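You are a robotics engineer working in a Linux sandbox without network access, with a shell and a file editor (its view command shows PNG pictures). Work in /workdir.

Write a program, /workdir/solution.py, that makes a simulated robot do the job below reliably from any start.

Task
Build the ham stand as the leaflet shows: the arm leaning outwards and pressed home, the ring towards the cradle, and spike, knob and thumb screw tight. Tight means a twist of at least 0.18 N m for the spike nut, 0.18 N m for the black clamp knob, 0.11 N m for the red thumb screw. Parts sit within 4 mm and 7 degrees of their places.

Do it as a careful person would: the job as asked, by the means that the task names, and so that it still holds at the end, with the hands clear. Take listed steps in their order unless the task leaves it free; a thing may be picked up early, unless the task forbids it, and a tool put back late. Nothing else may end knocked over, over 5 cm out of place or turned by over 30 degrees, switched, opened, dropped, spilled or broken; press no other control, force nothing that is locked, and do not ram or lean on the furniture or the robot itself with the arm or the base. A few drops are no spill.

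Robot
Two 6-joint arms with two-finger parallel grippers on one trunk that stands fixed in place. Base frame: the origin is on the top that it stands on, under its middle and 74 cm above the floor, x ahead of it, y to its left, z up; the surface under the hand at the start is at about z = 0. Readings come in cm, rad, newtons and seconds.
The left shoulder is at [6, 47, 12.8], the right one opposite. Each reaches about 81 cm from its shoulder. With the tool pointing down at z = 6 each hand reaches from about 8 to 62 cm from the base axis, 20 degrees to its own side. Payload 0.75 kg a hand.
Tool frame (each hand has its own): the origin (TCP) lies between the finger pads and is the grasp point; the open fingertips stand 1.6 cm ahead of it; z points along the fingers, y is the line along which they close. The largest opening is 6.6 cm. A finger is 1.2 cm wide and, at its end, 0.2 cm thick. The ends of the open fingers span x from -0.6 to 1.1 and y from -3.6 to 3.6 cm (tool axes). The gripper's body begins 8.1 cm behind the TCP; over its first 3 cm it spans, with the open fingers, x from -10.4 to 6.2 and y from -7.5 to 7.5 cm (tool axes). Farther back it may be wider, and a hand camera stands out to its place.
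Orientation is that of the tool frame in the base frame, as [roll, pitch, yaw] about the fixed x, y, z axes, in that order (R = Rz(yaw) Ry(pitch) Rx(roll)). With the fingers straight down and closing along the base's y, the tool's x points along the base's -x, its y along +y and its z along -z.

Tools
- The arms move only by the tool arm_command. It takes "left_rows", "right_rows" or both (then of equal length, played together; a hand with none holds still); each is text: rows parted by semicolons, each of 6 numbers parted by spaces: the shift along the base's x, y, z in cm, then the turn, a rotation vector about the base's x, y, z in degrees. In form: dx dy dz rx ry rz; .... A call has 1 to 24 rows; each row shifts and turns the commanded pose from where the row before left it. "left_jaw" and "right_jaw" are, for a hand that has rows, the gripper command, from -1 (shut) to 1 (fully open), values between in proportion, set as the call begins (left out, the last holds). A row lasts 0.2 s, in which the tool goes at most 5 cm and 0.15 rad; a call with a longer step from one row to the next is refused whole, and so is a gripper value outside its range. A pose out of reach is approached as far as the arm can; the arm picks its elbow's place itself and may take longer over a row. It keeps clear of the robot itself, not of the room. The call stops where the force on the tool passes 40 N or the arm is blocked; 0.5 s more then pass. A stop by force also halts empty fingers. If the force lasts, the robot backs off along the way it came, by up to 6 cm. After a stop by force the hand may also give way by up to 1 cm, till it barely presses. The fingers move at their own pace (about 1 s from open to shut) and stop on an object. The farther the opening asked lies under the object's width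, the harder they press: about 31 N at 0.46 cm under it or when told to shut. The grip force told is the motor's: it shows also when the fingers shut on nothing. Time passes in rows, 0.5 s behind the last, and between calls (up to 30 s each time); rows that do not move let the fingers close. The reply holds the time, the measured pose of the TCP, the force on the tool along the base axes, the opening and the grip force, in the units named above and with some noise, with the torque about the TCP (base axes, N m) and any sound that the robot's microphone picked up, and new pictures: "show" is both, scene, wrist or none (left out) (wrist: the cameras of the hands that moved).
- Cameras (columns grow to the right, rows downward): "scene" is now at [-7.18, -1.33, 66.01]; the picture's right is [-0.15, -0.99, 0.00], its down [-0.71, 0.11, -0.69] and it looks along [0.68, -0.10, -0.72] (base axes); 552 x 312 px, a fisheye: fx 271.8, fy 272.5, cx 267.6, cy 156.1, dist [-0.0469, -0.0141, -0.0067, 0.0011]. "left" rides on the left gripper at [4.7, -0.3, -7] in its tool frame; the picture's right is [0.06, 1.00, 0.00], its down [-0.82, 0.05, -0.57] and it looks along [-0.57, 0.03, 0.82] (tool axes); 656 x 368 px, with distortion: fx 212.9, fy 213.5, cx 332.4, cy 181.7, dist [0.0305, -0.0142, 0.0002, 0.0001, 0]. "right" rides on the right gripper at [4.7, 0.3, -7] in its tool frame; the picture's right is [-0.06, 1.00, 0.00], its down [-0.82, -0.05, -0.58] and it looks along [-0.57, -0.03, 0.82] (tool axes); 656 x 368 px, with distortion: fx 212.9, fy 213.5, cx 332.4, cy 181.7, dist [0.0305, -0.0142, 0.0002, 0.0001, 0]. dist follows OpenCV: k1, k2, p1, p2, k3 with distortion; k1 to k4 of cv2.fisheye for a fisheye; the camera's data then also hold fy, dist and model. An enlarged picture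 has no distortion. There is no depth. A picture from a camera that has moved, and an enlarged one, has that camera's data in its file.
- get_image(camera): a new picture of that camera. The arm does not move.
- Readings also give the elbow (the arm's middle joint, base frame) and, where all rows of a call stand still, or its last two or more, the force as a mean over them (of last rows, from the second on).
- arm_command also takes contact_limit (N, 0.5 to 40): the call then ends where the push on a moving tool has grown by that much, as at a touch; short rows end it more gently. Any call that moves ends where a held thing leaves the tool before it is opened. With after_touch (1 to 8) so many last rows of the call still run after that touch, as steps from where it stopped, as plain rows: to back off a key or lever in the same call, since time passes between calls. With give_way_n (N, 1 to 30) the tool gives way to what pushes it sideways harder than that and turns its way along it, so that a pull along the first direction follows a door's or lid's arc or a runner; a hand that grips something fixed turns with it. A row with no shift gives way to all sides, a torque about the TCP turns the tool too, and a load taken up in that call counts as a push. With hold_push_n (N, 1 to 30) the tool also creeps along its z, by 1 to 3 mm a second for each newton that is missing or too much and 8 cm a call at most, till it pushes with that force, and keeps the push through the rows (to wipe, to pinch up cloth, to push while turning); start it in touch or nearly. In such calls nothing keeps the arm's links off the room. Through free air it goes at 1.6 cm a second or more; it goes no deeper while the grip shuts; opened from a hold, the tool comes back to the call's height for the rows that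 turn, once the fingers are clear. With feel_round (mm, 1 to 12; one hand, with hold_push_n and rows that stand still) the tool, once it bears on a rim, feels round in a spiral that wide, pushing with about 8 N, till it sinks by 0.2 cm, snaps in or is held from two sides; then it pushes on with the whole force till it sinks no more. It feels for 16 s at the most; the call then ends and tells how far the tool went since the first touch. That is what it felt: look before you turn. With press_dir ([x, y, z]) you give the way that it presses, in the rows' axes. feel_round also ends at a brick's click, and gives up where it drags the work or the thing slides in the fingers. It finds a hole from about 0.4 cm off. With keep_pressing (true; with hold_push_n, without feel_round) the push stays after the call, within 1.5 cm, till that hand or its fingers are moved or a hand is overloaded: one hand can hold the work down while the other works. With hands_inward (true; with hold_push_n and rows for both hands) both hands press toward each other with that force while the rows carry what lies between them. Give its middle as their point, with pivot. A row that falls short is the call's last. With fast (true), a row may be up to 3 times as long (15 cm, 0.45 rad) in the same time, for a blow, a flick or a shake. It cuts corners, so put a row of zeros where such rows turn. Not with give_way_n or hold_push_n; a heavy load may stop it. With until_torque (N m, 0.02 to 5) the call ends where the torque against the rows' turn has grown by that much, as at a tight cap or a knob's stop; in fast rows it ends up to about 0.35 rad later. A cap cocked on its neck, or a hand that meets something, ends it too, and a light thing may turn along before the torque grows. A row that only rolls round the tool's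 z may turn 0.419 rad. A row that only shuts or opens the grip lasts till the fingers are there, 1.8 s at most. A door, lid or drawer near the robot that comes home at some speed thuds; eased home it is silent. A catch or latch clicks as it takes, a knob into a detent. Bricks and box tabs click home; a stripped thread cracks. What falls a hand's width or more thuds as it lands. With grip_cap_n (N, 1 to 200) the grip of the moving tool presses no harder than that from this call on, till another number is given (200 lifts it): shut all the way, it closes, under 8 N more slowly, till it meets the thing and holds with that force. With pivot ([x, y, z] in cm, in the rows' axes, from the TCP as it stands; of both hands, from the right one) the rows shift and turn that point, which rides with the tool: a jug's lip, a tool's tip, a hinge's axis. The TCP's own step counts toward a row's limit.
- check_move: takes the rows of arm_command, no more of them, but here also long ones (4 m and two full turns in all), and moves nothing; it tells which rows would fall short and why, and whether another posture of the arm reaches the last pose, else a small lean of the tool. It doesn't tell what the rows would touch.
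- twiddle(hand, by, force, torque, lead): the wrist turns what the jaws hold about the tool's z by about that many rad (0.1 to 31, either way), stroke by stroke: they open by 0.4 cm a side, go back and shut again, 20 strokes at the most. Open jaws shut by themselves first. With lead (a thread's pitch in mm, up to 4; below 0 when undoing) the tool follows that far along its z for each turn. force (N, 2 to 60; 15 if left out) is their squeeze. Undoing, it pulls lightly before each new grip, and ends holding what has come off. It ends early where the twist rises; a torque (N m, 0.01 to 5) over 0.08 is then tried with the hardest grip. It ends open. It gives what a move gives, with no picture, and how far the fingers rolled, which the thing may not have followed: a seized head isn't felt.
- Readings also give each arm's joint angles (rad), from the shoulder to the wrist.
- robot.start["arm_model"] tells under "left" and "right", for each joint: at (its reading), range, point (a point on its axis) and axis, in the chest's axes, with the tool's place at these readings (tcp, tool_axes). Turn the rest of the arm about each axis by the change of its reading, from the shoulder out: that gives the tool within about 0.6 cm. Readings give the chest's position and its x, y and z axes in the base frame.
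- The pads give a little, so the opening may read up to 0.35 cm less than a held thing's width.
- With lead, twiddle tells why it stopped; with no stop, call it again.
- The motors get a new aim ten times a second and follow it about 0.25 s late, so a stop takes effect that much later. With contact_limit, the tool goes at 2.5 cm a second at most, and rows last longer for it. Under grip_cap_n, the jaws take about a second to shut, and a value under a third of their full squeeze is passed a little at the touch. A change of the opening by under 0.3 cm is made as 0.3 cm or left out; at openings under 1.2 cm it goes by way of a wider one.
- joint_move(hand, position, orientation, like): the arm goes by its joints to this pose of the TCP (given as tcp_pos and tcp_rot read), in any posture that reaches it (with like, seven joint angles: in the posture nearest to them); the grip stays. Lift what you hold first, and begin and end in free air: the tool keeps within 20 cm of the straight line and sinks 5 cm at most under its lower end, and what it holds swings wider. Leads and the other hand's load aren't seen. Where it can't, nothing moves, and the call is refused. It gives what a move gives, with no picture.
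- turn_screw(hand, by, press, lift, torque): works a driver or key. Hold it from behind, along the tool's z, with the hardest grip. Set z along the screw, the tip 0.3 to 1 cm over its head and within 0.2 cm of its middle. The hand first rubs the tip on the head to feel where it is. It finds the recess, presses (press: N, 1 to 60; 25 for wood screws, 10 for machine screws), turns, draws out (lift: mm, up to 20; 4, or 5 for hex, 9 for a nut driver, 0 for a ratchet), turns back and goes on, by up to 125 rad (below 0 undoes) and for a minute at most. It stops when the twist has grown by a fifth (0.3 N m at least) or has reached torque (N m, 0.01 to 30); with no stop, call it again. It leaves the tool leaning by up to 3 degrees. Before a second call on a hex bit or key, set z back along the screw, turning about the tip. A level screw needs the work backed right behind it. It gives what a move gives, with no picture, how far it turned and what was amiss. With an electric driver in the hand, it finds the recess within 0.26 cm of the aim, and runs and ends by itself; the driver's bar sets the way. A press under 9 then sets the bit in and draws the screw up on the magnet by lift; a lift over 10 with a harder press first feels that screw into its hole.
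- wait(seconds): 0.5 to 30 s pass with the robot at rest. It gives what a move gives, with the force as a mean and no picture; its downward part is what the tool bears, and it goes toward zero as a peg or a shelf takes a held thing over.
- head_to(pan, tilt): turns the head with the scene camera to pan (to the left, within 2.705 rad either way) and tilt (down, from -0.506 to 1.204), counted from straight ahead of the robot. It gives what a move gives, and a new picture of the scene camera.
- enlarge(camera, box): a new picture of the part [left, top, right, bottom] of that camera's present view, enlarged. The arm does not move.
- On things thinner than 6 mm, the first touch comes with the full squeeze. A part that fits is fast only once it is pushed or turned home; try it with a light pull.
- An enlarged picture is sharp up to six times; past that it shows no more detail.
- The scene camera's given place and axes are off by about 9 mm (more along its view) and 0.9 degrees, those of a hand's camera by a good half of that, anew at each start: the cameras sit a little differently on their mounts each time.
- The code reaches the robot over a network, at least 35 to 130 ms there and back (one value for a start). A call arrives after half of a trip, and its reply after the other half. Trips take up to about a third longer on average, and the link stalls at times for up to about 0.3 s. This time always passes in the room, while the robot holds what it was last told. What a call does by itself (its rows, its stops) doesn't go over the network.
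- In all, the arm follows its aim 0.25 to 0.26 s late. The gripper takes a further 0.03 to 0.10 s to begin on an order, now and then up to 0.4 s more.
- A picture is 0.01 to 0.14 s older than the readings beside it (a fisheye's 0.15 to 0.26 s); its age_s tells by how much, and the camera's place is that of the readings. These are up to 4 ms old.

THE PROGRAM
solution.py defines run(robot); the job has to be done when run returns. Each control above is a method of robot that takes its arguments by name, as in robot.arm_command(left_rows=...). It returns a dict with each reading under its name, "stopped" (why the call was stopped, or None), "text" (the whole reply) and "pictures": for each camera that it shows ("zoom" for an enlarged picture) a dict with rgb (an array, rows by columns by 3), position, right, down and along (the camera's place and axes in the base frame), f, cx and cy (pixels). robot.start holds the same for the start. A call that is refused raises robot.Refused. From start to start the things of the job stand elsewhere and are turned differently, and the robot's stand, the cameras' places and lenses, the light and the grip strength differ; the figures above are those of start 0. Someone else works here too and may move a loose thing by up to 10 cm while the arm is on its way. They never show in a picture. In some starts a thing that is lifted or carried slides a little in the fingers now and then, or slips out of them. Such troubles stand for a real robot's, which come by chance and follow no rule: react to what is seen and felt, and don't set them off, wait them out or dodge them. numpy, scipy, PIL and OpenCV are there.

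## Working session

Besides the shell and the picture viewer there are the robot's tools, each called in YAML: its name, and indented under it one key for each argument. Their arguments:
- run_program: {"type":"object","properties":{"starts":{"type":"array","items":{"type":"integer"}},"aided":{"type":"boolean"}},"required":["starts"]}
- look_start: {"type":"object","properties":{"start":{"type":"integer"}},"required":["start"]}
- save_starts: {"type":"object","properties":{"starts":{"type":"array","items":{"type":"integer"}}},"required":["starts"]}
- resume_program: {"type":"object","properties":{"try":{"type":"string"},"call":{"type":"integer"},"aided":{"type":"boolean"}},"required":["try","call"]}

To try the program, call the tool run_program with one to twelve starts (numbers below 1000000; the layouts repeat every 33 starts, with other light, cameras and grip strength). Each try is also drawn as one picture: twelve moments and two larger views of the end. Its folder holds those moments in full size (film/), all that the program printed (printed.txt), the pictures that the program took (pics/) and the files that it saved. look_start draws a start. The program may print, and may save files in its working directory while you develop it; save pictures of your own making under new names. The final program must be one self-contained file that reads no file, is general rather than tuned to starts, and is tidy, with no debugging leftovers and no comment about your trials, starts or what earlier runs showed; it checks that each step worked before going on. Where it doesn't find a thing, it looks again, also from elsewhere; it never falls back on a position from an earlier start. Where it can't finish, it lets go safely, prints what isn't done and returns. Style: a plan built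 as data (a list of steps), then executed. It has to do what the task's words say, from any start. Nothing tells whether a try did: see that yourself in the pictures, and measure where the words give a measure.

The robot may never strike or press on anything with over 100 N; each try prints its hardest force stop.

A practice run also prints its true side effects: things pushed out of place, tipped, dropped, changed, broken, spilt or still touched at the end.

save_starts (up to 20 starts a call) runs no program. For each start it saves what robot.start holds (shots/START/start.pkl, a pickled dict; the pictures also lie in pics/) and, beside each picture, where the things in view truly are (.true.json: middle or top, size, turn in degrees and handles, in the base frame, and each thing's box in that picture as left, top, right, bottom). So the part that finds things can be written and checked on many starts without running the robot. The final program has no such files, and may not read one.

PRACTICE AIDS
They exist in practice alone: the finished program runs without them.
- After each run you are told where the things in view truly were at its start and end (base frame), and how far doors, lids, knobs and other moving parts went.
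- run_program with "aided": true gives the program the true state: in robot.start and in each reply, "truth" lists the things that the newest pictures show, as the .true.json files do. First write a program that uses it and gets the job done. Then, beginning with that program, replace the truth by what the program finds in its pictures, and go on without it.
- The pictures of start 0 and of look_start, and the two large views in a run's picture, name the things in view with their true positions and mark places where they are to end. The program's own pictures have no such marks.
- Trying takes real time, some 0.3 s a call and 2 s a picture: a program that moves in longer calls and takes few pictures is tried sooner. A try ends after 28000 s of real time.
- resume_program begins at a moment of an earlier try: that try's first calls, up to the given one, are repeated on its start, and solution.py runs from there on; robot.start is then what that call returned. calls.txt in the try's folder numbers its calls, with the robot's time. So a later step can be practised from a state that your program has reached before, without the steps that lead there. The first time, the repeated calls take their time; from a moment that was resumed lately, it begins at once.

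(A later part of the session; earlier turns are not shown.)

```bash
cd /workdir && cat src/10_geometry* src/20_mesh* src/30_view*
```

```text
from dataclasses import dataclass, field
from itertools import product

import cv2
import numpy as np
from scipy.spatial.transform import Rotation

# ---------------------------------------------------------------- geometry
# Lengths are in cm and angles in rad. A pose is a 4 x 4 matrix.

X, Y, Z = np.eye(3)
DEG = np.pi / 180


def unit(v):
    return v / np.maximum(np.linalg.norm(v, axis=-1, keepdims=True), 1e-12)


def wrap(angle, period=2 * np.pi):
    return (angle + period / 2) % period - period / 2


def rot(vector):
    return cv2.Rodrigues(np.array(vector, float))[0]


def rotvec(matrix):
    return Rotation.from_matrix(matrix[:3, :3]).as_rotvec()


def pose(position=(0, 0, 0), rotation=None):
    result = np.eye(4)
    result[:3, 3] = position
    if rotation is not None:
        result[:3, :3] = rotation
    return result


def shift(x=0.0, y=0.0, z=0.0):
    return pose((x, y, z))


def turn(vector):
    return pose(rotation=rot(vector))


def inv(p):
    return pose(-p[:3, :3].T @ p[:3, 3], p[:3, :3].T)


def apply(p, points):
    return np.asarray(points, float) @ p[:3, :3].T + p[:3, 3]


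def nudge(p, twist):
    """The pose shifted by twist[:3] and turned about its own origin by twist[3:]."""
    return pose(p[:3, 3] + twist[:3], rot(twist[3:]) @ p[:3, :3])


def gap(a, b):
    """The twist that takes pose b to pose a."""
    return np.r_[a[:3, 3] - b[:3, 3], rotvec(a[:3, :3] @ b[:3, :3].T)]


def heading(v):
    return np.arctan2(v[1], v[0])


def angle_between(a, b):
    return np.arccos(np.clip(unit(a) @ unit(b), -1, 1))


def swing(a, b):
    """The shortest rotation that takes direction a to direction b."""
    return rot(unit(np.cross(a, b)) * angle_between(a, b))


# ---------------------------------------------------------------- shapes

class Shape:
    """Triangles, and the edges between them with the normals of both faces."""

    def __init__(self, triangles, edges, normals):
        self.triangles, self.edges, self.normals = triangles, edges, normals
        self.sharp = np.sum(normals[:, 0] * normals[:, 1], axis=1) < np.cos(35 * DEG)
        self.points = edges[:, 0]
        self.centre = (self.points.min(0) + self.points.max(0)) / 2
        self.radius = np.linalg.norm(self.points - self.centre, axis=1).max()

    def moved(self, p):
        return Shape(apply(p, self.triangles), apply(p, self.edges), self.normals @ p[:3, :3].T)

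    def __add__(self, other):
        return Shape(np.r_[self.triangles, other.triangles], np.r_[self.edges, other.edges],
                     np.r_[self.normals, other.normals])

    def cloud(self, spacing):
        """Points all over the surface, about this far apart."""
        points = []
        for a, b, c in self.triangles:
            count = int(max(np.linalg.norm([b - a, c - a, c - b], axis=1)) / spacing * 1.5) + 1
            u, v = np.array([(i, j) for i in range(count + 1) for j in range(count + 1 - i)]).T / count
            points.append(a + np.outer(u, b - a) + np.outer(v, c - a))
        points = np.vstack([self.points] + points)
        return points[np.unique(np.round(points / spacing), axis=0, return_index=True)[1]]

    def hides(self, eye, points, margin=0.06):
        """For each point, whether this shape lies between it and the eye."""
        rays, length = unit(points - eye), np.linalg.norm(points - eye, axis=1)
        near = np.linalg.norm(np.cross(self.centre - eye, rays), axis=1) < self.radius
        a, b, c = (self.triangles - eye).transpose(1, 0, 2)
        normal = np.cross(b - a, c - a)
        depth = np.sum(normal * a, axis=1)
        front = depth < -1e-9
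        a, b, c, normal, depth = a[front], b[front], c[front], normal[front], depth[front]
        hit = rays[near] @ normal.T * (length[near, None] - margin) < depth
        for u, v in ((a, b), (b, c), (c, a)):
            hit &= rays[near] @ unit(np.cross(u, v)).T < 1e-6
        near[near] = hit.any(axis=1)
        return near


def loft(rings, closed=False):
    """A solid through rings of corners that run anticlockwise, from its bottom up its outside."""
    rings = np.array(rings, float)
    if not closed:
        ends = rings[[0, -1]].mean(axis=1, keepdims=True) + 0 * rings[[0, -1]]
        rings = np.r_[ends[:1], rings, ends[1:]]
    a, d = (rings, np.roll(rings, -1, 0)) if closed else (rings[:-1], rings[1:])
    b, c = np.roll(a, -1, 1), np.roll(d, -1, 1)
    normal = unit(np.cross(c - a, d - b))
    edges = np.r_[np.stack([a, b], 2), np.stack([a, d], 2)].reshape(-1, 2, 3)
    normals = np.r_[np.stack([normal, np.roll(normal, 1, 0)], 2),
                    np.stack([normal, np.roll(normal, 1, 1)], 2)].reshape(-1, 2, 3)
    keep = np.linalg.norm(edges[:, 0] - edges[:, 1], axis=1) > 1e-6
    keep &= np.sum(normals[:, 0] * normals[:, 1], axis=1) < 1 - 1e-6
    triangles = np.r_[np.stack([a, b, c], 2), np.stack([a, c, d], 2)].reshape(-1, 3, 3)
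    area = np.linalg.norm(np.cross(triangles[:, 1] - triangles[:, 0], triangles[:, 2] - triangles[:, 0]), axis=1)
    return Shape(triangles[area > 1e-9], edges[keep], normals[keep])


def circle(radius, z, sides=36):
    angles = np.arange(sides) * 2 * np.pi / sides
    return np.c_[radius * np.cos(angles), radius * np.sin(angles), np.full(sides, z)]


def oblong(length, width, z, x=0.0, y=0.0):
    return [(x + i * length / 2, y + j * width / 2, z) for i, j in ((1, 1), (-1, 1), (-1, -1), (1, -1))]


def lathe(profile, sides=36, closed=False):
    return loft([circle(radius, z, sides) for radius, z in profile], closed)


def block(length, width, bottom, top, x=0.0):
    return loft([oblong(length, width, bottom, x), oblong(length, width, top, x)])



def wire(lines):
    """Bare edges, which show from every side."""
    lines = np.array(lines, float)
    return Shape(np.zeros((0, 3, 3)), lines, np.tile([[X, -X]], (len(lines), 1, 1)))


def loop(corners):
    return wire(np.stack([corners, np.roll(corners, -1, 0)], axis=1))


# A box is a pose, three half sizes and the radius of its upright edges. Boxes stand in for obstacles.

def box(length, width, bottom, top, x=0.0, frame=np.eye(4)):
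    return frame @ shift(x, 0, (bottom + top) / 2), np.array([length, width, top - bottom]) / 2, 0.0


def drum(radius, bottom, top, x=0.0, frame=np.eye(4)):
    return box(2 * radius, 2 * radius, bottom, top, x, frame)[:2] + (radius,)


def distances(boxes, points):
    """From each box to each point; below zero inside."""
    places, halves, radii = (np.array(column) for column in zip(*boxes))
    local = np.abs((points - places[:, None, :3, 3]) @ places[:, :3, :3]) - halves[:, None]
    flat = local[..., :2] + radii[:, None, None]
    side = np.linalg.norm(np.maximum(flat, 0), axis=2) + np.minimum(flat.max(axis=2), 0) - radii[:, None]
    return (np.hypot(np.maximum(side, 0), np.maximum(local[..., 2], 0))
            + np.minimum(np.maximum(side, local[..., 2]), 0))

# ---------------------------------------------------------------- pictures

class View:
    """A picture with its lens. `camera` is the camera's pose (x right, y down, z along)."""

    def __init__(self, picture, camera=None):
        self.rgb = picture['rgb']
        self.height, self.width = self.rgb.shape[:2]
        self.focal = np.array([picture['f'], picture.get('fy', picture['f'])])
        self.middle = np.array([picture['cx'], picture['cy']])
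        self.fisheye = picture.get('model') == 'fisheye'
        self.dist = np.array(picture.get('dist', np.zeros(5)), float)
        axes = np.c_[picture['right'], picture['down'], picture['along']]
        self.told = pose(picture['position'], Rotation.from_matrix(axes).as_matrix())
        self.camera = self.told if camera is None else camera
        self.smooth = cv2.GaussianBlur(self.rgb.astype(np.float32), (0, 0), 0.8)

    @property
    def eye(self):
        return self.camera[:3, 3]

    def project(self, points):
        local = apply(inv(self.camera), points)
        flat = local[..., :2] / np.maximum(local[..., 2:], 0.05)
        r2 = np.sum(flat ** 2, axis=-1, keepdims=True)
        k = self.dist
        if self.fisheye:
            r = np.sqrt(r2) + 1e-12
            t = np.arctan(r)
            flat = flat / r * t * (1 + k[0] * t ** 2 + k[1] * t ** 4 + k[2] * t ** 6 + k[3] * t ** 8)
        elif k.any():
            r2 = np.minimum(r2, 3.6)
            tangential = np.array([k[3], k[2]])
            flat = flat * (1 + k[0] * r2 + k[1] * r2 ** 2 + k[4] * r2 ** 3
                           + 2 * (flat @ tangential)[..., None]) + r2 * tangential
        return flat * self.focal + self.middle

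    def inside(self, pixels, margin=0):
        return np.all((pixels >= margin) & (pixels <= np.array([self.width, self.height]) - 1 - margin), axis=-1)

    def sample(self, pixels, image=None):
        image = self.smooth if image is None else image
        return cv2.remap(image, pixels.astype(np.float32), None, cv2.INTER_LINEAR, borderMode=cv2.BORDER_REPLICATE)

    def outline(self, shape, place, blockers=(), count=350):
        """Points along the shape's visible edges, in its own frame, and the edges' directions."""
        eye = apply(inv(place), self.eye)
        facing = np.sum(shape.normals * unit(eye - shape.edges.mean(axis=1))[:, None], axis=2)
        rim = facing[:, 0] * facing[:, 1] < 0
        edges = shape.edges[rim | shape.sharp & (facing.max(axis=1) > 0)]
        ends = np.clip(self.project(apply(place, edges)), -self.width / 2, 1.5 * self.width)
        run = np.r_[0, np.cumsum(np.linalg.norm(ends[:, 1] - ends[:, 0], axis=1) + 1e-6)]
        marks = np.arange(0.5, run[-1], max(2.0, run[-1] / count))
        index = np.searchsorted(run, marks) - 1
        share = ((marks - run[index]) / np.diff(run)[index])[:, None]
        points = edges[index, 0] * (1 - share) + edges[index, 1] * share
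        along = unit(edges[index, 1] - edges[index, 0])
        world = apply(place, points)
        seen = self.inside(self.project(world), 3) & (apply(inv(self.camera), world)[:, 2] > 1)
        seen[seen] = ~shape.hides(eye, points[seen])
        for blocker in blockers:
            seen[seen] = ~blocker.hides(self.eye, world[seen])
        return points[seen], along[seen]

    def across(self, place, points, along):
        """The pixels of edge points and the normals of the edges there."""
        pixels = self.project(apply(place, points))
        tangent = unit(self.project(apply(place, points + 0.01 * along)) - pixels)
        return pixels, tangent[:, ::-1] * [-1, 1]

    def edges_near(self, pixels, normals, reach):
        """Along each normal: the offsets of the picture's edges, and how clear each is (0 to 1)."""
        steps = np.arange(-reach - 2, reach + 3)
        line = pixels[:, None] + steps[None, :, None] * normals[:, None]
        aside = normals[:, None, ::-1] * [-1.5, 1.5]
        colour = (self.sample(line) + self.sample(line + aside) + self.sample(line - aside)) / 3
        slope = np.linalg.norm(colour[:, 2:] - colour[:, :-2], axis=2)
        before, here, after = slope[:, :-2], slope[:, 1:-1], slope[:, 2:]
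        peak = (here > before) & (here >= after) & self.inside(line[:, 2:-2], 1)
        offsets = steps[2:-2] + np.where(peak, (after - before) / np.maximum(2 * (2 * here - before - after), 1e-6), 0)
        contrast = here / (colour[:, 2:-2].mean(axis=2) + 40)
        return offsets, peak * contrast ** 2 / (contrast ** 2 + 0.12 ** 2)


def spread(position, angle, frame=None):
    """The covariance of a twist, from its deviations along and about the axes of a frame."""
    axes = np.kron(np.eye(2), np.eye(3) if frame is None else frame[:3, :3])
    deviation = np.r_[np.broadcast_to(position, 3), np.broadcast_to(angle, 3)]
    return axes @ np.diag(deviation ** 2) @ axes.T


def fit(shape, prior, covariance, views, start=None, blockers=(), reach=8.0):
    """Pulls the shape's edges onto those in the views.

    Returns the pose, its covariance and the share of the outline that lies on an edge."""
    place = prior if start is None else start
    stiffness = np.linalg.inv(covariance)
    normal_matrix, support = stiffness, 0.0
    for width in np.r_[np.geomspace(reach, 1.0, 7), 1.0, 0.8]:
        outlines = [view.outline(shape, place, blockers) for view in views]
        for _ in range(2):
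            normal_matrix, pull = stiffness.copy(), stiffness @ gap(prior, place)
            backed = [np.zeros(1)]
            for view, (points, along) in zip(views, outlines):
                if len(points) < 5:
                    continue
                pixels, normals = view.across(place, points, along)
                offsets, clear = view.edges_near(pixels, normals, int(2.5 * width) + 1)
                weight = clear * np.exp(-0.5 * (offsets / width) ** 2)
                backed.append((clear * (np.abs(offsets) < 1.5)).max(axis=1))
                weight = weight / (weight.sum(axis=1, keepdims=True) + 0.2)
                world = apply(place, points)
                slope = np.stack([np.sum((view.project(world + 0.01 * axis) - pixels) * normals, axis=1) / 0.01
                                  for axis in (X, Y, Z)], axis=1)
                jacobian = np.c_[slope, np.cross(world - place[:3, 3], slope)]
                trust = 0.25 / width ** 2
                normal_matrix += trust * (jacobian.T * weight.sum(axis=1)) @ jacobian
                pull += trust * jacobian.T @ (weight * offsets).sum(axis=1)
            place = nudge(place, np.linalg.solve(normal_matrix, pull))
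            support = np.concatenate(backed).mean()
    return place, np.linalg.inv(normal_matrix), support


def seek(shape, guesses, view, radius, blockers=(), keep=3):
    """Slides each guessed pose across the picture by up to radius; returns the best matches."""
    distance = np.linalg.norm(apply(guesses[0], shape.centre) - view.eye)
    scale = min(1.0, max(28 / shape.radius, 5.0) * distance / view.focal[0])
    small = cv2.GaussianBlur(cv2.resize(view.smooth, None, fx=scale, fy=scale, interpolation=cv2.INTER_AREA),
                             (0, 0), 0.6)
    dx, dy = (cv2.Sobel(small, cv2.CV_32F, *order) / 4 for order in ((1, 0), (0, 1)))
    slopes = np.array([np.linalg.norm(dx * np.cos(a) + dy * np.sin(a), axis=2) for a in np.arange(8) * np.pi / 8])
    contrast = np.maximum(slopes - 1.5 * np.roll(slopes, 4, 0), 0) / (small.mean(axis=2) + 40)
    maps = np.array([cv2.GaussianBlur(cv2.dilate(m, np.ones((3, 3))), (0, 0), 1.0)
                     for m in contrast ** 2 / (contrast ** 2 + 0.15 ** 2)])
    span = int(radius / distance * view.focal[0] * scale) + 1
    windows = np.lib.stride_tricks.sliding_window_view(
        np.pad(maps, ((0, 0), (span, span), (span, span)), constant_values=0.15), (2 * span + 1,) * 2, (1, 2))
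    steps = np.arange(-span, span + 1)
    far = np.hypot(*np.meshgrid(steps, steps)) / span
    found = []
    for guess in guesses:
        points, along = view.outline(shape, guess, blockers, count=260)
        if len(points) < 12:
            continue
        pixels, normals = view.across(guess, points, along)
        bins = np.round(np.arctan2(normals[:, 1], normals[:, 0]) * 8 / np.pi).astype(int) % 8
        columns, rows = np.clip(np.round((pixels + 0.5) * scale - 0.5), 0, np.array(small.shape[1::-1]) - 1).astype(int).T
        score = windows[bins, rows, columns].mean(axis=0) - 0.05 * far ** 2
        row, column = np.unravel_index(score.argmax(), score.shape)
        middle = points.mean(axis=0)
        ray = apply(inv(view.camera) @ guess, middle)
        moved = ray + np.r_[steps[[column, row]] / scale / view.focal * ray[2], 0]
        moved *= np.linalg.norm(ray) / np.linalg.norm(moved)
        found.append((score.max(), view.camera @ pose(rotation=swing(ray, moved)) @ inv(view.camera) @ guess))
    return [place for _, place in sorted(found, key=lambda item: -item[0])[:keep]]
```

```bash
cd /workdir && cat src/40_belief* src/45_kin* src/50_parts*
```

```text
# ---------------------------------------------------------------- belief

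class Belief:
    """Roughly known poses with their joint covariance: a Kalman filter.

    A chain is a list of fixed poses and names of uncertain ones, multiplied from left to right.
    The error of an uncertain pose is a twist in its own frame."""

    def __init__(self):
        self.poses, self.slots, self.covariance = {}, {}, np.zeros((0, 0))

    def put(self, name, value, covariance, slopes=None):
        """Sets a pose. Its error has this covariance, plus slopes times all errors so far."""
        size = len(self.covariance)
        if name not in self.slots:
            self.slots[name] = slice(size, size + 6)
            self.covariance = np.pad(self.covariance, (0, 6))
        slopes = np.zeros((6, len(self.covariance))) if slopes is None else slopes
        shared, slot = slopes @ self.covariance, self.slots[name]
        self.covariance[slot], self.covariance[:, slot] = shared, shared.T
        self.covariance[slot, slot] = covariance + shared @ slopes.T
        self.poses[name] = value

    def loosen(self, name, covariance):
        slot = self.slots[name]
        self.covariance[slot, slot] += covariance

    def fade(self, name, kept, covariance):
        """Lets a pose drift back towards zero, round which it scatters with this covariance."""
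        value = nudge(np.eye(4), kept * gap(self.poses[name], np.eye(4)))
        self.put(name, value, (1 - kept ** 2) * covariance, kept * np.eye(len(self.covariance))[self.slots[name]])

    def locate(self, chain):
        frame = np.eye(4)
        for link in chain:
            frame = frame @ (self.poses[link] if isinstance(link, str) else link)
        return frame

    def slopes(self, chain, point):
        """How all errors shift and turn a point that rides on the end of the chain."""
        result, frame = np.zeros((6, len(self.covariance))), np.eye(4)
        for link in chain:
            frame = frame @ self.locate([link])
            if isinstance(link, str):
                axes = frame[:3, :3]
                result[:, self.slots[link]] += np.block([[axes, np.cross(axes.T, point - frame[:3, 3]).T],
                                                         [0 * axes, axes]])
        return result

    def relative(self, chain, other):
        """The pose of a chain's end, with the slopes and covariance of its error against another chain."""
        place = self.locate(chain)
        slopes = self.slopes(chain, place[:3, 3]) - self.slopes(other, place[:3, 3])
        return place, slopes, slopes @ self.covariance @ slopes.T

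    def absorb(self, slopes, before, change, after):
        """Takes in a measurement that moved a relative pose by change and shrank its covariance."""
        gain = self.covariance @ slopes.T @ np.linalg.inv(before)
        self.covariance -= gain @ (before - after) @ gain.T
        self.covariance = (self.covariance + self.covariance.T) / 2
        step = gain @ change
        for name, slot in self.slots.items():
            self.poses[name] = self.poses[name] @ nudge(np.eye(4), step[slot])


# ---------------------------------------------------------------- kinematics
# Joints: pan, shoulder, elbow, forearm roll, wrist bend, tool roll. At zero the arm points straight up.

SIDES = {'left': 1, 'right': -1}
JOINT_AXES = (Z, Y, Y, Z, Y, Z)
UPPER_ARM, FOREARM, WRIST = 30.585, 30.0, 20.0
LINKS = (0.0, 0.0, UPPER_ARM, FOREARM, 0.0, WRIST)
LOWEST = np.array([-2.2, -1.45, 0.33, -1.9, 0.3, -2.95])
HIGHEST = np.array([2.2, 1.36, 2.8, 1.9, 2.13, 2.95])
LENS = shift(4.7, 0, -7)


def shoulder(side):
    return np.array([6.0, 47.0 * SIDES[side], 12.8])


def spins(axis, angles):
    """Poses turned about one axis by each of the angles."""
    angles = np.asarray(angles, float)[..., None, None]
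    skew = np.pad(np.cross(np.eye(3), axis), (0, 1))
    return np.eye(4) + np.sin(angles) * skew + (1 - np.cos(angles)) * (skew @ skew)


def frames(side, joints):
    """The frame behind each joint; the last is the tool's. Joints may be stacked."""
    result = [pose(shoulder(side))]
    for index, (link, axis) in enumerate(zip(LINKS, JOINT_AXES)):
        result.append(result[-1] @ shift(z=link) @ spins(axis, joints[..., index]))
    return result[1:]


def joints_for(side, tools):
    """The joints that give a tool pose, elbow up. Poses may be stacked."""
    wrist = tools[..., :3, 3] - WRIST * tools[..., :3, 2] - shoulder(side)
    pan = np.arctan2(wrist[..., 1], wrist[..., 0])
    cosine = (np.sum(wrist ** 2, axis=-1) - UPPER_ARM ** 2 - FOREARM ** 2) / (2 * UPPER_ARM * FOREARM)
    elbow = np.arccos(np.clip(cosine, -1, 1))
    lift = (np.arctan2(np.hypot(wrist[..., 0], wrist[..., 1]), wrist[..., 2])
            - np.arctan2(FOREARM * np.sin(elbow), UPPER_ARM + FOREARM * np.cos(elbow)))
    rest = spins(Y, -lift - elbow) @ spins(Z, -pan) @ tools
    return np.stack([pan, lift, elbow, np.arctan2(rest[..., 1, 2], rest[..., 0, 2]),
                     np.arccos(np.clip(rest[..., 2, 2], -1, 1)),
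                     np.arctan2(rest[..., 2, 1], -rest[..., 2, 0])], axis=-1)


def leeway(joints):
    """How far the joints are from the nearest end of their range; below zero they are beyond it."""
    return np.minimum(joints - LOWEST, HIGHEST - joints).min(axis=-1)


def arm_chain(side, joints):
    """The chain from the table to the true tool, with the errors of foot, joints and wrist."""
    chain = [pose(shoulder(side)), side + ' foot']
    for index, (link, axis) in enumerate(zip(LINKS, JOINT_AXES)):
        chain += [side + ' play'] * (index == 5)
        chain += [shift(z=link) @ spins(axis, joints[..., index]), f'{side} {index}']
    return chain


# The hand in its tool frame. A finger's sections: z, far x, near x, inner y, outer y (from the pad).
WIDEST, TIP, PAD_X = 6.6, 1.6, 0.32
FINGER = ((-8.1, -2.6, 1.4, 0.9, 4.2), (-4.0, -2.25, 2.3, 0.55, 3.3), (TIP, -0.18, 0.83, 0.0, 0.18))
PALM = loft([oblong(9, 8, -24), oblong(16.8, 15, -15, -2.0), oblong(16.8, 15, -11, -2.0), oblong(10.6, 15, -8.1, 0.9)])
CAMERA = block(3.0, 4.4, -8.1, -7.6, 4.9)
FINGER_LINES = np.array([
    [(0.83, 0.0, 1.57), (-0.18, 0.0, 1.57)], [(0.83, 0.0, 1.57), (0.83, 0.18, 1.57)],
    [(-0.18, 0.0, 1.57), (-2.5, 0.647, -4.83)], [(0.83, 0.0, 1.57), (1.708, 0.57, -3.23)],
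    [(0.83, 0.176, 1.57), (1.486, 1.961, -2.03)], [(2.243, 1.1, -4.13), (2.307, 2.0, -4.13)]])


def finger_edges(opening):
    lines = FINGER_LINES + Y * opening / 2
    return wire(np.r_[lines, lines * [1, -1, 1]])


def finger(sign):
    return loft([oblong(near - far, outer - inner, z, (near + far) / 2, sign * (outer + inner) / 2)
                 for z, far, near, inner, outer in FINGER])


FINGERS = {sign: finger(sign) for sign in (1, -1)}
FINGER_CLOUDS = {sign: shape.cloud(0.7) for sign, shape in FINGERS.items()}
PALM_CLOUD = (PALM + CAMERA).cloud(1.8)


def hand_cloud(opening):
    return np.vstack([PALM_CLOUD] + [cloud + Y * sign * opening / 2 for sign, cloud in FINGER_CLOUDS.items()])


def hand_corners(opening):
    return np.unique(np.vstack([PALM.points, CAMERA.points]
                               + [shape.points + Y * sign * opening / 2 for sign, shape in FINGERS.items()]), axis=0)


# ---------------------------------------------------------------- the kit

@dataclass
class Grasp:
    tool: np.ndarray    # in the part's frame
    width: float
    cost: float
    square: bool        # the tool's z lies on the part's axis

    @property
    def opening(self):
        return min(WIDEST, self.width + 1.5)


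def pinches(point, across, width, tilts, bites, cost=0.0, down=-Z):
    """Grasps that close along across on a point, which lies a bite behind the fingertips.

    They come along down, turned about the closing line by each tilt (in degrees)."""
    across, result = unit(np.array(across, float)), []
    for sign, tilt, bite in product((1, -1), tilts, bites):
        along = rot(across * tilt * DEG) @ down
        axes = np.c_[np.cross(sign * across, along), sign * across, along]
        square = bool(along @ Z < -0.999 and np.hypot(*point[:2]) < 0.01)
        tool = pose(point + axes @ [0 if square else -PAD_X, 0, bite - TIP], axes)
        result.append(Grasp(tool, width, cost + 2 * (max(bites) - bite), square))
    return result


@dataclass
class Kind:
    shape: Shape
    boxes: list
    colour: str
    rests: tuple = (Z,)     # the part's directions that may point up when it lies on the table
    turns: int = 1          # in how many turns about its z it looks the same
    grasps: list = field(default_factory=list)

    def __post_init__(self):
        self.cloud = self.shape.cloud(0.7)
        self.round = self.turns > 4

    def rest(self, up, position=(0, 0), yaw=0.0):
        """Its pose on the table, with its middle over the position."""
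        axes = rot(Z * yaw) @ (rot(X * np.pi) if up @ Z < -0.999 else swing(up, Z))
        middle = axes @ self.shape.centre
        return pose(np.r_[position - middle[:2], -(self.shape.points @ axes[2]).min()], axes)


def leaning(degrees):
    """The direction that points up when a part has rolled this far about its x."""
    return rot(-X * degrees * DEG) @ Z


def stud(neck, bottom, shoulder, top):
    return block(neck, neck, bottom, shoulder) + lathe([(0.385, shoulder), (0.385, top - 0.21), (0.22, top)], 20)


def bored(radius, height, bore, chamfer):
    return lathe([(radius, 0), (radius, height), (bore + chamfer, height), (bore, height - chamfer), (bore, 0)],
                 closed=True)


def plate(length, width, thickness, hole, x=0.0):
    return loft([oblong(length, width, 0, x), oblong(length, width, thickness, x),
                 oblong(hole, hole, thickness), oblong(hole, hole, 0)], closed=True)


def arm_section(share):
    """The wooden arm's length, width, height and middle, this share of the way up."""
    bow = 4 * share * (1 - share)
    back, front = -2.09 + 2.81 * share - 0.128 * bow, 2.07 + 2.24 * share - 0.925 * bow
    return front - back, 3.04, ARM_TOP * share, (front + back) / 2


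def wing_head(length, width, z, corner=0.14):
    return [(i * (length / 2 - a), j * (width / 2 - b), z)
            for i, j, order in ((1, 1, 1), (-1, 1, -1), (-1, -1, 1), (1, -1, -1))
            for a, b in [(0, corner), (corner, 0)][::order]]


STUD_X, SOCKET_X, PLATE_TOP, SHANK_TOP, STUD_TOP, SOCKET_TOP = -11.0, 13.5, 1.9, 4.92, 6.5, 4.15
ARM_X, ARM_TOP, NECK_TOP, ARM_STUD_TOP, TENON = 2.48, 12.2, 12.79, 14.85, 2.28
BOSS_X, BOSS_TOP, SCREW_SHAFT, HOLDER_TOP = -5.5, 8.41, 1.87, 2.4
DISH_RADIUS, DISH_FLOOR = 5.1, 0.4
WING = shift(0, 2.818, 0.783) @ turn(X * 0.841) @ shift(y=2.33)
WINGS = (WING, turn(Z * np.pi) @ WING)
BAND = shift(BOSS_X, 0, 3.92) @ turn(Y * np.pi / 2)
AROUND, NEAR_TOP = range(-180, 180, 10), range(-30, 31, 10)

KINDS = {
    'base': Kind(
        block(38, 15, 0, PLATE_TOP) + stud(1.0, PLATE_TOP, SHANK_TOP, STUD_TOP).moved(shift(STUD_X))
        + loft([oblong(4.28, 3.68, PLATE_TOP), oblong(4.28, 3.68, SOCKET_TOP), oblong(3.52, 2.92, SOCKET_TOP),
                oblong(3.08, 2.48, SOCKET_TOP - 0.4), oblong(3.08, 2.48, PLATE_TOP)], closed=True).moved(shift(SOCKET_X)),
        [box(38, 15, 0, PLATE_TOP), drum(0.6, 0, STUD_TOP, STUD_X), box(4.3, 3.7, 0, SOCKET_TOP, SOCKET_X)], 'dark'),
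    'holder': Kind(
        block(12, 7, 0, HOLDER_TOP) + loop(oblong(3.11, 2.51, HOLDER_TOP, -2.5)) + loop(oblong(0.92, 0.92, HOLDER_TOP, 4.2)),
        [box(12, 7, 0, HOLDER_TOP)], 'dark'),
    'dish': Kind(
        lathe([(DISH_RADIUS - 0.22, 0), (DISH_RADIUS, 1.9), (DISH_RADIUS - 0.3, 1.9), (DISH_RADIUS - 0.45, 0.75),
               (DISH_RADIUS - 0.58, 0.53), (DISH_RADIUS - 0.8, DISH_FLOOR), (0.75, DISH_FLOOR), (0.75, 0)], 48, True),
        [drum(DISH_RADIUS, 0, 1.9)], 'steel', (Z, -Z), 24,
        pinches((DISH_RADIUS - 0.2, 0, 1.5), X, 0.3, NEAR_TOP, (0.85, 0.6))),
    'spacer': Kind(
        bored(2.1, 2.0, 0.785, 0.09), [drum(2.1, 0, 2.0)], 'dark', (Z, Y), 24,
        pinches((0, 0, 1.2), X, 4.2, range(-140, 141, 10), (0.8, 0.5))),
    'cradle': Kind(
        sum((block(5, 4.66, -0.41, 0).moved(wing) for wing in WINGS), plate(5, 5.63, 0.8, 1.074)),
        [box(5, 5.7, 0, 0.8)] + [box(5, 4.7, -0.41, 0, frame=wing) for wing in WINGS], 'steel', (Z, X, -Z), 2,
        pinches((0, 0, 0.5), X, 5.0, NEAR_TOP, (0.4, 0.2))),
    'nut': Kind(
        lathe([(0.53, 0), (1.27, 0), (1.27, 1.47), (0.89, 1.47), (0.12, 3.96), (0.001, 3.96), (0.001, 1), (0.4, 1),
               (0.4, 0.13)], 24, True),
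        [drum(1.28, 0, 1.47), drum(0.6, 0, 4.0)], 'steel', (Z, Y), 24,
        pinches((0, 0, 0.9), X, 2.5, range(-140, 141, 10), (0.7, 0.4))),
    'arm': Kind(
        loft([oblong(2.59, 1.99, -TENON), oblong(3.0, 2.4, 0.21 - TENON), oblong(3.0, 2.4, 0)])
        + loft([oblong(*arm_section(share)) for share in np.linspace(0, 1, 11)])
        + stud(1.19, ARM_TOP, NECK_TOP, ARM_STUD_TOP).moved(shift(ARM_X)),
        [box(3, 2.4, -TENON, 0), box(4.4, 3.1, 0, 4, 0.1), box(3.9, 3.1, 4, 8.2, 0.75), box(4.4, 3.1, 8.2, ARM_TOP, 2.1),
         drum(0.6, ARM_TOP, ARM_STUD_TOP, ARM_X)], 'wood', (Y, -Y, unit(X - 0.2 * Z)), 1,
        pinches((0.88, 0, 7.1), (1, 0, -0.235), 3.0, (-130, -110, -90, -70, -45, -40, 40, 45, 70, 90, 110, 130), (1.3,),
                down=unit(-Z - 0.235 * X))
        + pinches((2.2, 0, 11.0), Y, 3.04, (-20, -10, 0, 10, 20), (1.3,))),
    'ring': Kind(
        plate(8.7, 3.21, 0.61, 1.265, -2.55)
        + lathe([(3.5, -0.905), (3.5, 0.905), (3.1, 0.905), (3.1, -0.905)], closed=True).moved(BAND)
        + lathe([(0.945, 7.2), (0.945, BOSS_TOP), (0.595, BOSS_TOP), (0.447, BOSS_TOP - 0.15), (0.447, 7.2)], 24,
                True).moved(shift(BOSS_X)),
        [box(8.7, 3.2, 0, 0.61, -2.55), drum(3.5, -0.91, 0.91, frame=BAND), drum(0.95, 7, BOSS_TOP, BOSS_X)],
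        'steel', (Z, X), 1,
        pinches((BOSS_X, 0, 7.6), X, 1.85, NEAR_TOP, (1.2,))),
    'washer': Kind(
        bored(1.35, 0.835, 0.465, 0.085), [drum(1.35, 0, 0.84)], 'brass', (Z, Y), 24,
        pinches((0, 0, 0.5), X, 2.7, range(-140, 141, 10), (0.4, 0.2, 0.0))),
    'knob': Kind(
        lathe([(1.31, 0), (1.56, 0.82), (1.7, 1.3), (1.7, 2.18), (1.58, 2.41), (1.13, 2.77)]),
        [drum(1.7, 0, 2.8)], 'dark', (Z, Y, -Z), 24,
        pinches((0, 0, 1.75), X, 3.4, AROUND, (0.8,))),
    'screw': Kind(
        loft([wing_head(3.26, 0.85, 2.55), wing_head(3.4, 0.99, 2.69), wing_head(3.4, 0.99, 3.92),
              wing_head(3.26, 0.85, 4.06)])
        + lathe([(0.853, SCREW_SHAFT), (0.853, 2.55)], 24) + lathe([(0.23, 0), (0.39, 0.23), (0.39, SCREW_SHAFT)], 16),
        [box(3.4, 1.0, 2.5, 4.06), drum(0.86, SCREW_SHAFT, 2.6), drum(0.4, 0, 2)], 'red', (leaning(102), -Z), 2,
        pinches((0, 0, 3.3), X, 3.4, AROUND, (0.6, 0.3, 0.1)) + pinches((0, 0, 3.4), Y, 1.0, (0,), (0.7,))),
}
```

```bash
cd /workdir && cat src/55_world* src/60_hand* src/65_eyes*
```

```text
# ---------------------------------------------------------------- the world

class Trouble(Exception):
    """A step has not gone as it should."""


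def rod(a, b, radius):
    return drum(radius, -radius / 2, np.linalg.norm(b - a) + radius / 2, frame=pose(a, swing(Z, b - a)))


ROBOT_BOXES = [drum(6.5, 0, 70)] + [drum(radius, 0, top, frame=pose(shoulder(side) * [1, 1, 0]))
                                    for side in SIDES for radius, top in ((10.3, 3.5), (7.5, 16))]
TABLE = box(400, 400, -10, 0)
PLAY = spread(0.07, 0.2 * DEG)


class World:
    """Where the hands and the things are believed to be, and how much room there is between them."""

    def __init__(self):
        self.belief = Belief()
        self.joints, self.openings = {}, {}
        self.carrier = {}           # for each thing: the hand or thing that it rides on, or None for the table
        self.furniture = []
        self.belief.put('scene', np.eye(4), spread((0.9, 0.9, 1.5), 0.9 * DEG))
        for side in SIDES:
            self.belief.put(side + ' foot', np.eye(4), spread(0.5, 0.5 * DEG))
            self.belief.put(side + ' play', np.eye(4), PLAY)
            self.belief.put(side + ' lens', np.eye(4), spread(0.7, 0.6 * DEG))
            for index, (axis, error) in enumerate(zip(JOINT_AXES, (0.8, 0.5, 0.5, 2.0, 2.0, 2.0))):
                self.belief.put(f'{side} {index}', np.eye(4), spread(0.04, (0.1 + error * axis) * DEG))

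    def chain(self, name):
        if name is None:
            return []
        if name in SIDES:
            return arm_chain(name, self.joints[name])
        return self.chain(self.carrier[name]) + [name]

    def place(self, name):
        return self.belief.locate(self.chain(name))

    def held_by(self, side):
        return next((name for name, carrier in self.carrier.items() if carrier == side), None)

    def lay(self, name, place, sideways, yaw, tilt=0.3 * DEG):
        """Notes that a thing lies on the table."""
        self.carrier[name] = None
        self.belief.put(name, place, spread((sideways, sideways, 0.03 + tilt), (tilt, tilt, yaw), inv(place)))

    def hand_over(self, name, carrier, doubt=0.0, offset=np.eye(4)):
        """Lets a thing ride on another carrier from where it is."""
        place, slopes, _ = self.belief.relative(self.chain(name) + [offset], self.chain(carrier))
        self.carrier[name] = carrier
        self.belief.put(name, inv(self.place(carrier)) @ place, doubt, np.kron(np.eye(2), place[:3, :3].T) @ slopes)

    def arm_boxes(self, side):
        links = frames(side, self.joints[side])
        tool, points = links[5], [link[:3, 3] for link in links]
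        return [rod(points[1], points[2], 5.0), rod(points[2], points[3], 3.5), rod(points[3], apply(tool, -11 * Z), 4.5),
                box(16.8, 15, -15, -8, -2, tool), box(4.8, self.openings[side] + 7, -8, TIP, frame=tool)]

    def obstacles(self, side=None, ignore=()):
        boxes = ROBOT_BOXES + self.furniture
        for name, carrier in self.carrier.items():
            if name not in ignore and (side is None or carrier != side):
                place = self.place(name)
                boxes.extend((place @ frame, half, radius) for frame, half, radius in KINDS[name].boxes)
        return boxes + [part for other in SIDES if side not in (None, other) for part in self.arm_boxes(other)]

    def shapes(self, without):
        """All that can hide a thing from a camera."""
        result = [KINDS[name].shape.moved(self.place(name)) for name in self.carrier if name != without]
        for side in SIDES:
            tool, points = self.place(side), [link[:3, 3] for link in frames(side, self.joints[side])]
            result += [shape.moved(tool @ shift(y=sign * self.openings[side] / 2)) for sign, shape in FINGERS.items()]
            result.append(PALM.moved(tool @ shift(z=-1)))
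            for a, b in zip([points[0] * [1, 1, 0]] + points[1:3], points[1:4]):
                result.append(lathe([(4, 0), (4, np.linalg.norm(b - a))], 6).moved(pose(a, swing(Z, b - a))))
        return result


class Space:
    """The free room of one arm, with a given opening and load, among obstacles that stand still."""

    def __init__(self, side, boxes, opening, load=np.zeros((0, 3))):
        self.side, self.boxes = side, [TABLE] + boxes
        self.points = np.r_[hand_cloud(opening), load]
        self.margins = np.r_[np.full(len(PALM_CLOUD), 0.5), np.full(len(self.points) - len(PALM_CLOUD), 0.1)]
        self.margins[len(self.points) - len(load):] = -0.1

    def room(self, joints):
        """How far the arm is from coming too near anything (3 cm at most)."""
        links = frames(self.side, joints)
        upper, elbow, wrist = (links[index][:3, 3] for index in (1, 2, 3))
        bones = np.r_[np.linspace(upper, elbow, 11)[6:], np.linspace(elbow, wrist, 11)]
        points = apply(links[5], self.points)
        middle = apply(links[5], -8 * Z)
        gaps = distances(self.boxes, np.r_[[middle], bones])
        near = gaps[:, 0] < np.linalg.norm(points - middle, axis=1).max() + 3.5
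        hand = distances([TABLE] + [part for part, chosen in zip(self.boxes[1:], near[1:]) if chosen], points)
        return min(3.0, gaps[:, 1:].min() - 5.0, (hand - self.margins).min())

    def passable(self, corners, margin):
        """Whether the arm keeps the margin along straight joint moves; near its ends less will do."""
        path = subdivide(self.side, corners, 1.5, 0.1)
        moves = np.r_[0, np.cumsum(np.abs(np.diff(path, axis=0)) @ [40, 40, 40, 20, 20, 8])]
        wanted = np.minimum(margin, np.minimum(min(self.room(path[0]), margin) + 0.1 * moves,
                                               min(self.room(path[-1]), margin) + 0.1 * (moves[-1] - moves))) - 0.15
        order = np.argsort(np.arange(len(path)) % 5, kind='stable')
        return all(self.room(path[index]) >= wanted[index] for index in order)

    def raised(self, joints, height):
        """The joints with the hand's lowest point at this height, drawn in as far as the reach demands."""
        tool = frames(self.side, joints)[5]
        rise = max(0.0, height - apply(tool, self.points)[:, 2].min())
        inwards = unit((shoulder(self.side) - apply(tool, -WRIST * Z)) * [1, 1, 0])
        for pull in (0, 2, 4, 7, 11, 16, 22, -4, -8):
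            candidate = joints_for(self.side, pose(rise * Z + pull * inwards) @ tool)
            if leeway(candidate) > min(0.0, leeway(joints)) and abs(candidate[5] - joints[5]) < 2:
                return candidate
        return joints

    def route(self, start, goal, margin=1.5):
        """The corners of a free way from start to goal, as low as it can be."""
        ways = [[]] + [[self.raised(start, height), self.raised(goal, height)] for height in (4, 7, 10, 14, 19, 25, 31)]
        random = np.random.default_rng(0)
        for _ in range(120):
            first, last = ways[random.integers(1, 8)]
            between = (first + last) / 2 + random.normal(0, [0.25, 0.35, 0.35, 0.2, 0.2, 0.5])
            ways.append([first, np.clip(between, LOWEST, HIGHEST), last])
        for share, choice in ((1.0, ways[:40]), (0.5, ways)):
            for way in choice:
                if self.passable([start, *way, goal], share * margin):
                    return [*way, goal]
        raise Trouble(f'the {self.side} hand has no free way')


def subdivide(side, corners, step, angle):
    """Joints along straight joint moves, so close that the tool goes a step or turns an angle at most."""
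    path = [corners[0]]
    for start, end in zip(corners, corners[1:]):
        tools = frames(side, np.linspace(start, end, 13))[5]
        shifts = np.linalg.norm(np.diff(tools[:, :3, 3], axis=0), axis=1)
        turns = np.linalg.norm(np.diff(tools[:, :3, :3], axis=0), axis=(1, 2)) / np.sqrt(2)
        count = int(12 * max(shifts.max() / step, turns.max() / angle) + 0.999)
        path.extend(np.linspace(start, end, count + 1)[1:])


# ---------------------------------------------------------------- moving a hand

DEAD_BAND = np.array([3.0, 6.5, 4.5, 4.0, 5.0, 5.0]) / 1000     # how far friction lets each joint trail its aim
LEVERS = np.array([40, 40, 35, 20, 20, 5])                      # about how far a joint is from what it moves


class Hand:
    """Moves one arm. Joint values are as the robot reads them; tool poses are the true ones."""

    def __init__(self, robot, world, side):
        self.robot, self.world, self.side = robot, world, side
        self.read(robot.start)
        self.aim = self.joints      # what the motors are told
        self.goal = self.joints     # where that is meant to bring them

    def read(self, reply):
        self.reply = reply
        self.told = pose(reply[self.side + '_tcp_pos'],
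                         Rotation.from_euler('xyz', reply[self.side + '_tcp_rot']).as_matrix())
        joints = joints_for(self.side, self.told)
        way = np.abs(joints - self.world.joints.get(self.side, joints)) @ LEVERS
        self.world.belief.fade(self.side + ' play', np.exp(-way / 150), PLAY)
        self.world.joints[self.side] = self.joints = joints
        self.world.openings[self.side] = self.opening = reply[self.side + '_opening']

    @property
    def tool(self):
        return self.world.place(self.side)

    def joints_to(self, tools):
        """The readings at which the true tool has these poses."""
        ideal = joints = joints_for(self.side, tools)
        for _ in range(4):
            reached = joints_for(self.side, self.world.belief.locate(arm_chain(self.side, joints)))
            joints = joints + wrap(ideal - reached)
            joints[..., 2] = np.maximum(joints[..., 2], 0.12)
        return joints

    def command(self, aims, opening=None, **options):
        """Sends the aims as rows; returns why the robot stopped, if it did."""
        if opening is not None:
            options[self.side + '_jaw'] = float(np.clip(2 * opening / WIDEST - 1, -1, 1))
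        for first in range(0, len(aims), 24):
            tools = frames(self.side, np.array([self.aim, *aims[first:first + 24]]))[5]
            rows = [gap(b, a) / [1, 1, 1, DEG, DEG, DEG] for a, b in zip(tools, tools[1:])]
            options[self.side + '_rows'] = '; '.join(' '.join(f'{value:.4f}' for value in row) for row in rows)
            self.read(self.robot.arm_command(**options))
            self.aim = aims[first:first + 24][-1]
            if self.reply['stopped']:
                self.aim = self.goal = self.joints
                return self.reply['stopped']
        return None

    def follow(self, corners, step=3.0, angle=0.11, touching=False, **options):
        """Goes through the corners with each joint's aim one dead band ahead of it."""
        start = self.goal
        path = subdivide(self.side, [start, *corners], step, angle)
        rates = np.diff(path, axis=0, prepend=[start])[min(1, len(path) - 1):]
        leads = DEAD_BAND * np.clip(rates * LEVERS / 0.01, -1, 1)
        aims = list(path[-len(rates):] + leads)
        stopped = self.command(aims, **options)
        if stopped and not touching:
            raise Trouble(f'the {self.side} hand was stopped: {stopped}')
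        if not stopped:
            self.goal = path[-1]
        if not touching:
            moved = (self.joints - path[max(0, len(path) - 4)]) * np.sign(leads[-1]) > 0.001
            self.aim = np.where(moved, self.joints + DEAD_BAND * np.sign(leads[-1]),
                                np.clip(self.aim, self.joints - DEAD_BAND, self.joints + DEAD_BAND))
            self.goal = self.joints
        return stopped

    def slide(self, *tools, step=1.5, **options):
        """Goes along straight lines through these tool poses."""
        last, between = self.world.belief.locate(arm_chain(self.side, self.goal)), []
        for tool in tools:
            twist = gap(tool, last)
            count = int(max(np.linalg.norm(twist[:3]) / step, np.linalg.norm(twist[3:]) / 0.1) * 1.05) + 1
            between += [nudge(last, twist * share) for share in np.linspace(0, 1, count + 1)[1:]]
            last = tool
        corners = self.joints_to(np.array(between))
        if np.abs(np.diff(corners, axis=0, prepend=[self.goal])).max() > 0.7:
            raise Trouble(f'the {self.side} hand cannot follow a straight line here')
        return self.follow(corners, 1.5 * step, **options)

    def settle(self, tool, point=None, within=(0.06, 0.06, 0.1), tries=6):
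        """Corrects until a point that rides with the tool is where it would be at this tool pose."""
        point = tool[:3, 3] if point is None else point
        for _ in range(tries):
            miss = apply(self.tool @ inv(tool), point) - point
            if np.all(np.abs(miss) < within) and np.linalg.norm(gap(tool, self.tool)[3:]) < 0.8 * DEG:
                break
            self.slide(tool)

    def relax(self):
        """Takes the push off the motors."""
        self.command(list(subdivide(self.side, [self.aim, self.joints], 2.0, 0.1)[1:]) or [self.aim])
        self.aim = self.goal = self.joints

    def jaw(self, opening, **options):
        self.command([self.aim], opening, **options)

    def space(self, ignore=(), opening=None):
        held = self.world.held_by(self.side)
        load = apply(self.world.belief.poses[held], KINDS[held].cloud) if held else np.zeros((0, 3))
        return Space(self.side, self.world.obstacles(self.side, ignore), opening or self.opening, load)

    def travel(self, tool, opening=None, margin=1.5):
        """Goes to a tool pose by a free way."""
        start, goal = joints_for(self.side, self.tool), joints_for(self.side, tool)
        corners = self.space(opening=max(self.opening, opening or 0)).route(start, goal, margin)
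        self.follow(self.joints_to(frames(self.side, np.array(corners))[5]), opening=opening)


# ---------------------------------------------------------------- looking

class Eyes:
    """Takes pictures and works what they show into the world."""

    def __init__(self, robot, world, hands):
        self.robot, self.world, self.hands = robot, world, hands
        self.wide = {camera: self.view(camera, picture) for camera, picture in robot.start['pictures'].items()}

    def view(self, camera, picture):
        view = View(picture)
        view.source = camera
        if camera == 'scene':
            middle = self.wide['scene'].told if 'scene' in getattr(self, 'wide', {}) else view.told
            view.mount = [middle, 'scene', inv(middle) @ view.told]
        else:
            view.mount = [LENS, camera + ' lens', inv(self.hands[camera].told @ LENS) @ view.told]
        return self.aimed(view)

    def chain(self, view):
        return self.world.chain(None if view.source == 'scene' else view.source) + view.mount

    def aimed(self, view):
        view.camera = self.world.belief.locate(self.chain(view))
        return view

    def turn_head(self, pan, tilt):
        picture = self.robot.head_to(pan=pan, tilt=tilt)['pictures']['scene']
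        del self.wide['scene']
        self.wide['scene'] = self.view('scene', picture)

    def shoot(self, camera, points=None, border=1.0):
        """A picture: the whole view, or the part round these points enlarged."""
        wide = self.aimed(self.wide[camera])
        if points is not None:
            pixels = wide.project(points)
            spare = border * wide.focal[0] / np.linalg.norm(points - wide.eye, axis=1)[:, None]
            corner = np.array([wide.width, wide.height])
            low = np.clip((pixels - spare).min(axis=0), 0, corner - 60)
            high = np.clip((pixels + spare).max(axis=0), low + 60, corner)
            if np.all(high - low < 0.9 * corner) or camera == 'scene':
                reply = self.robot.enlarge(camera=camera, box=[int(value) for value in (*low, *high)])
                return self.view(camera, reply['pictures']['zoom'])
        return self.view(camera, self.robot.get_image(camera=camera)['pictures'][camera])

    def match(self, view, shape, chain, blockers, spin=False):
        """The best fit of a shape near where its chain puts it, and what the filter needs to take it in."""
        self.aimed(view)
        prior, slopes, covariance = self.world.belief.relative(chain, self.chain(view))
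        middle = apply(prior, shape.centre)
        distance = np.linalg.norm(middle - view.eye)
        sight = pose(rotation=swing(Z, middle - view.eye))
        covariance = covariance + spread((0.012, 0.012, 0.003 * distance), 0.03 / shape.radius, sight)
        across = np.linalg.eigvalsh(sight[:3, :2].T @ covariance[:3, :3] @ sight[:3, :2])[-1] ** 0.5
        twist = np.linalg.eigvalsh(covariance[3:, 3:])[-1] ** 0.5
        blur = np.hypot(across, twist * shape.radius / 2) / distance * view.focal[0]
        if len(view.outline(shape, prior, blockers, count=120)[0]) < 12:
            return None
        starts = [prior]
        if blur > 4:
            random = np.random.default_rng(0)
            guesses = [prior] + [nudge(prior, random.multivariate_normal(np.zeros(6), covariance))
                                 for _ in range(int(min(24, blur)))]
            starts += seek(shape, guesses, view, 3 * across, blockers)
        results = []
        for start in starts:
            place, after, support = fit(shape, prior, covariance, [view], start, blockers, np.clip(1.5 * blur, 3, 8))
            change = gap(place, prior)
            surprise = np.sqrt(change @ np.linalg.solve(covariance, change))
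            results.append(Match(support - 0.004 * surprise ** 2, support, surprise, (slopes, covariance, change, after)))
        return max(results, key=lambda result: result.score)

    def observe(self, view, name, least=0.5):
        """Corrects the belief by a thing's outline. True if it is there, None if it is out of sight."""
        found = self.match(view, KINDS[name].shape, self.world.chain(name), self.world.shapes(without=name))
        if found is None:
            return None
        if found.support < least or found.surprise > 6:
            return False
        self.world.belief.absorb(*found.update)
        return True

    def observe_fingers(self, view):
        found = self.match(view, finger_edges(self.world.openings[view.source]), self.world.chain(view.source), ())
        if found is None or found.support < 0.55:
            return False
        self.world.belief.absorb(*found.update)
        return True


@dataclass
class Match:
    score: float
    support: float
    surprise: float
    update: tuple
```

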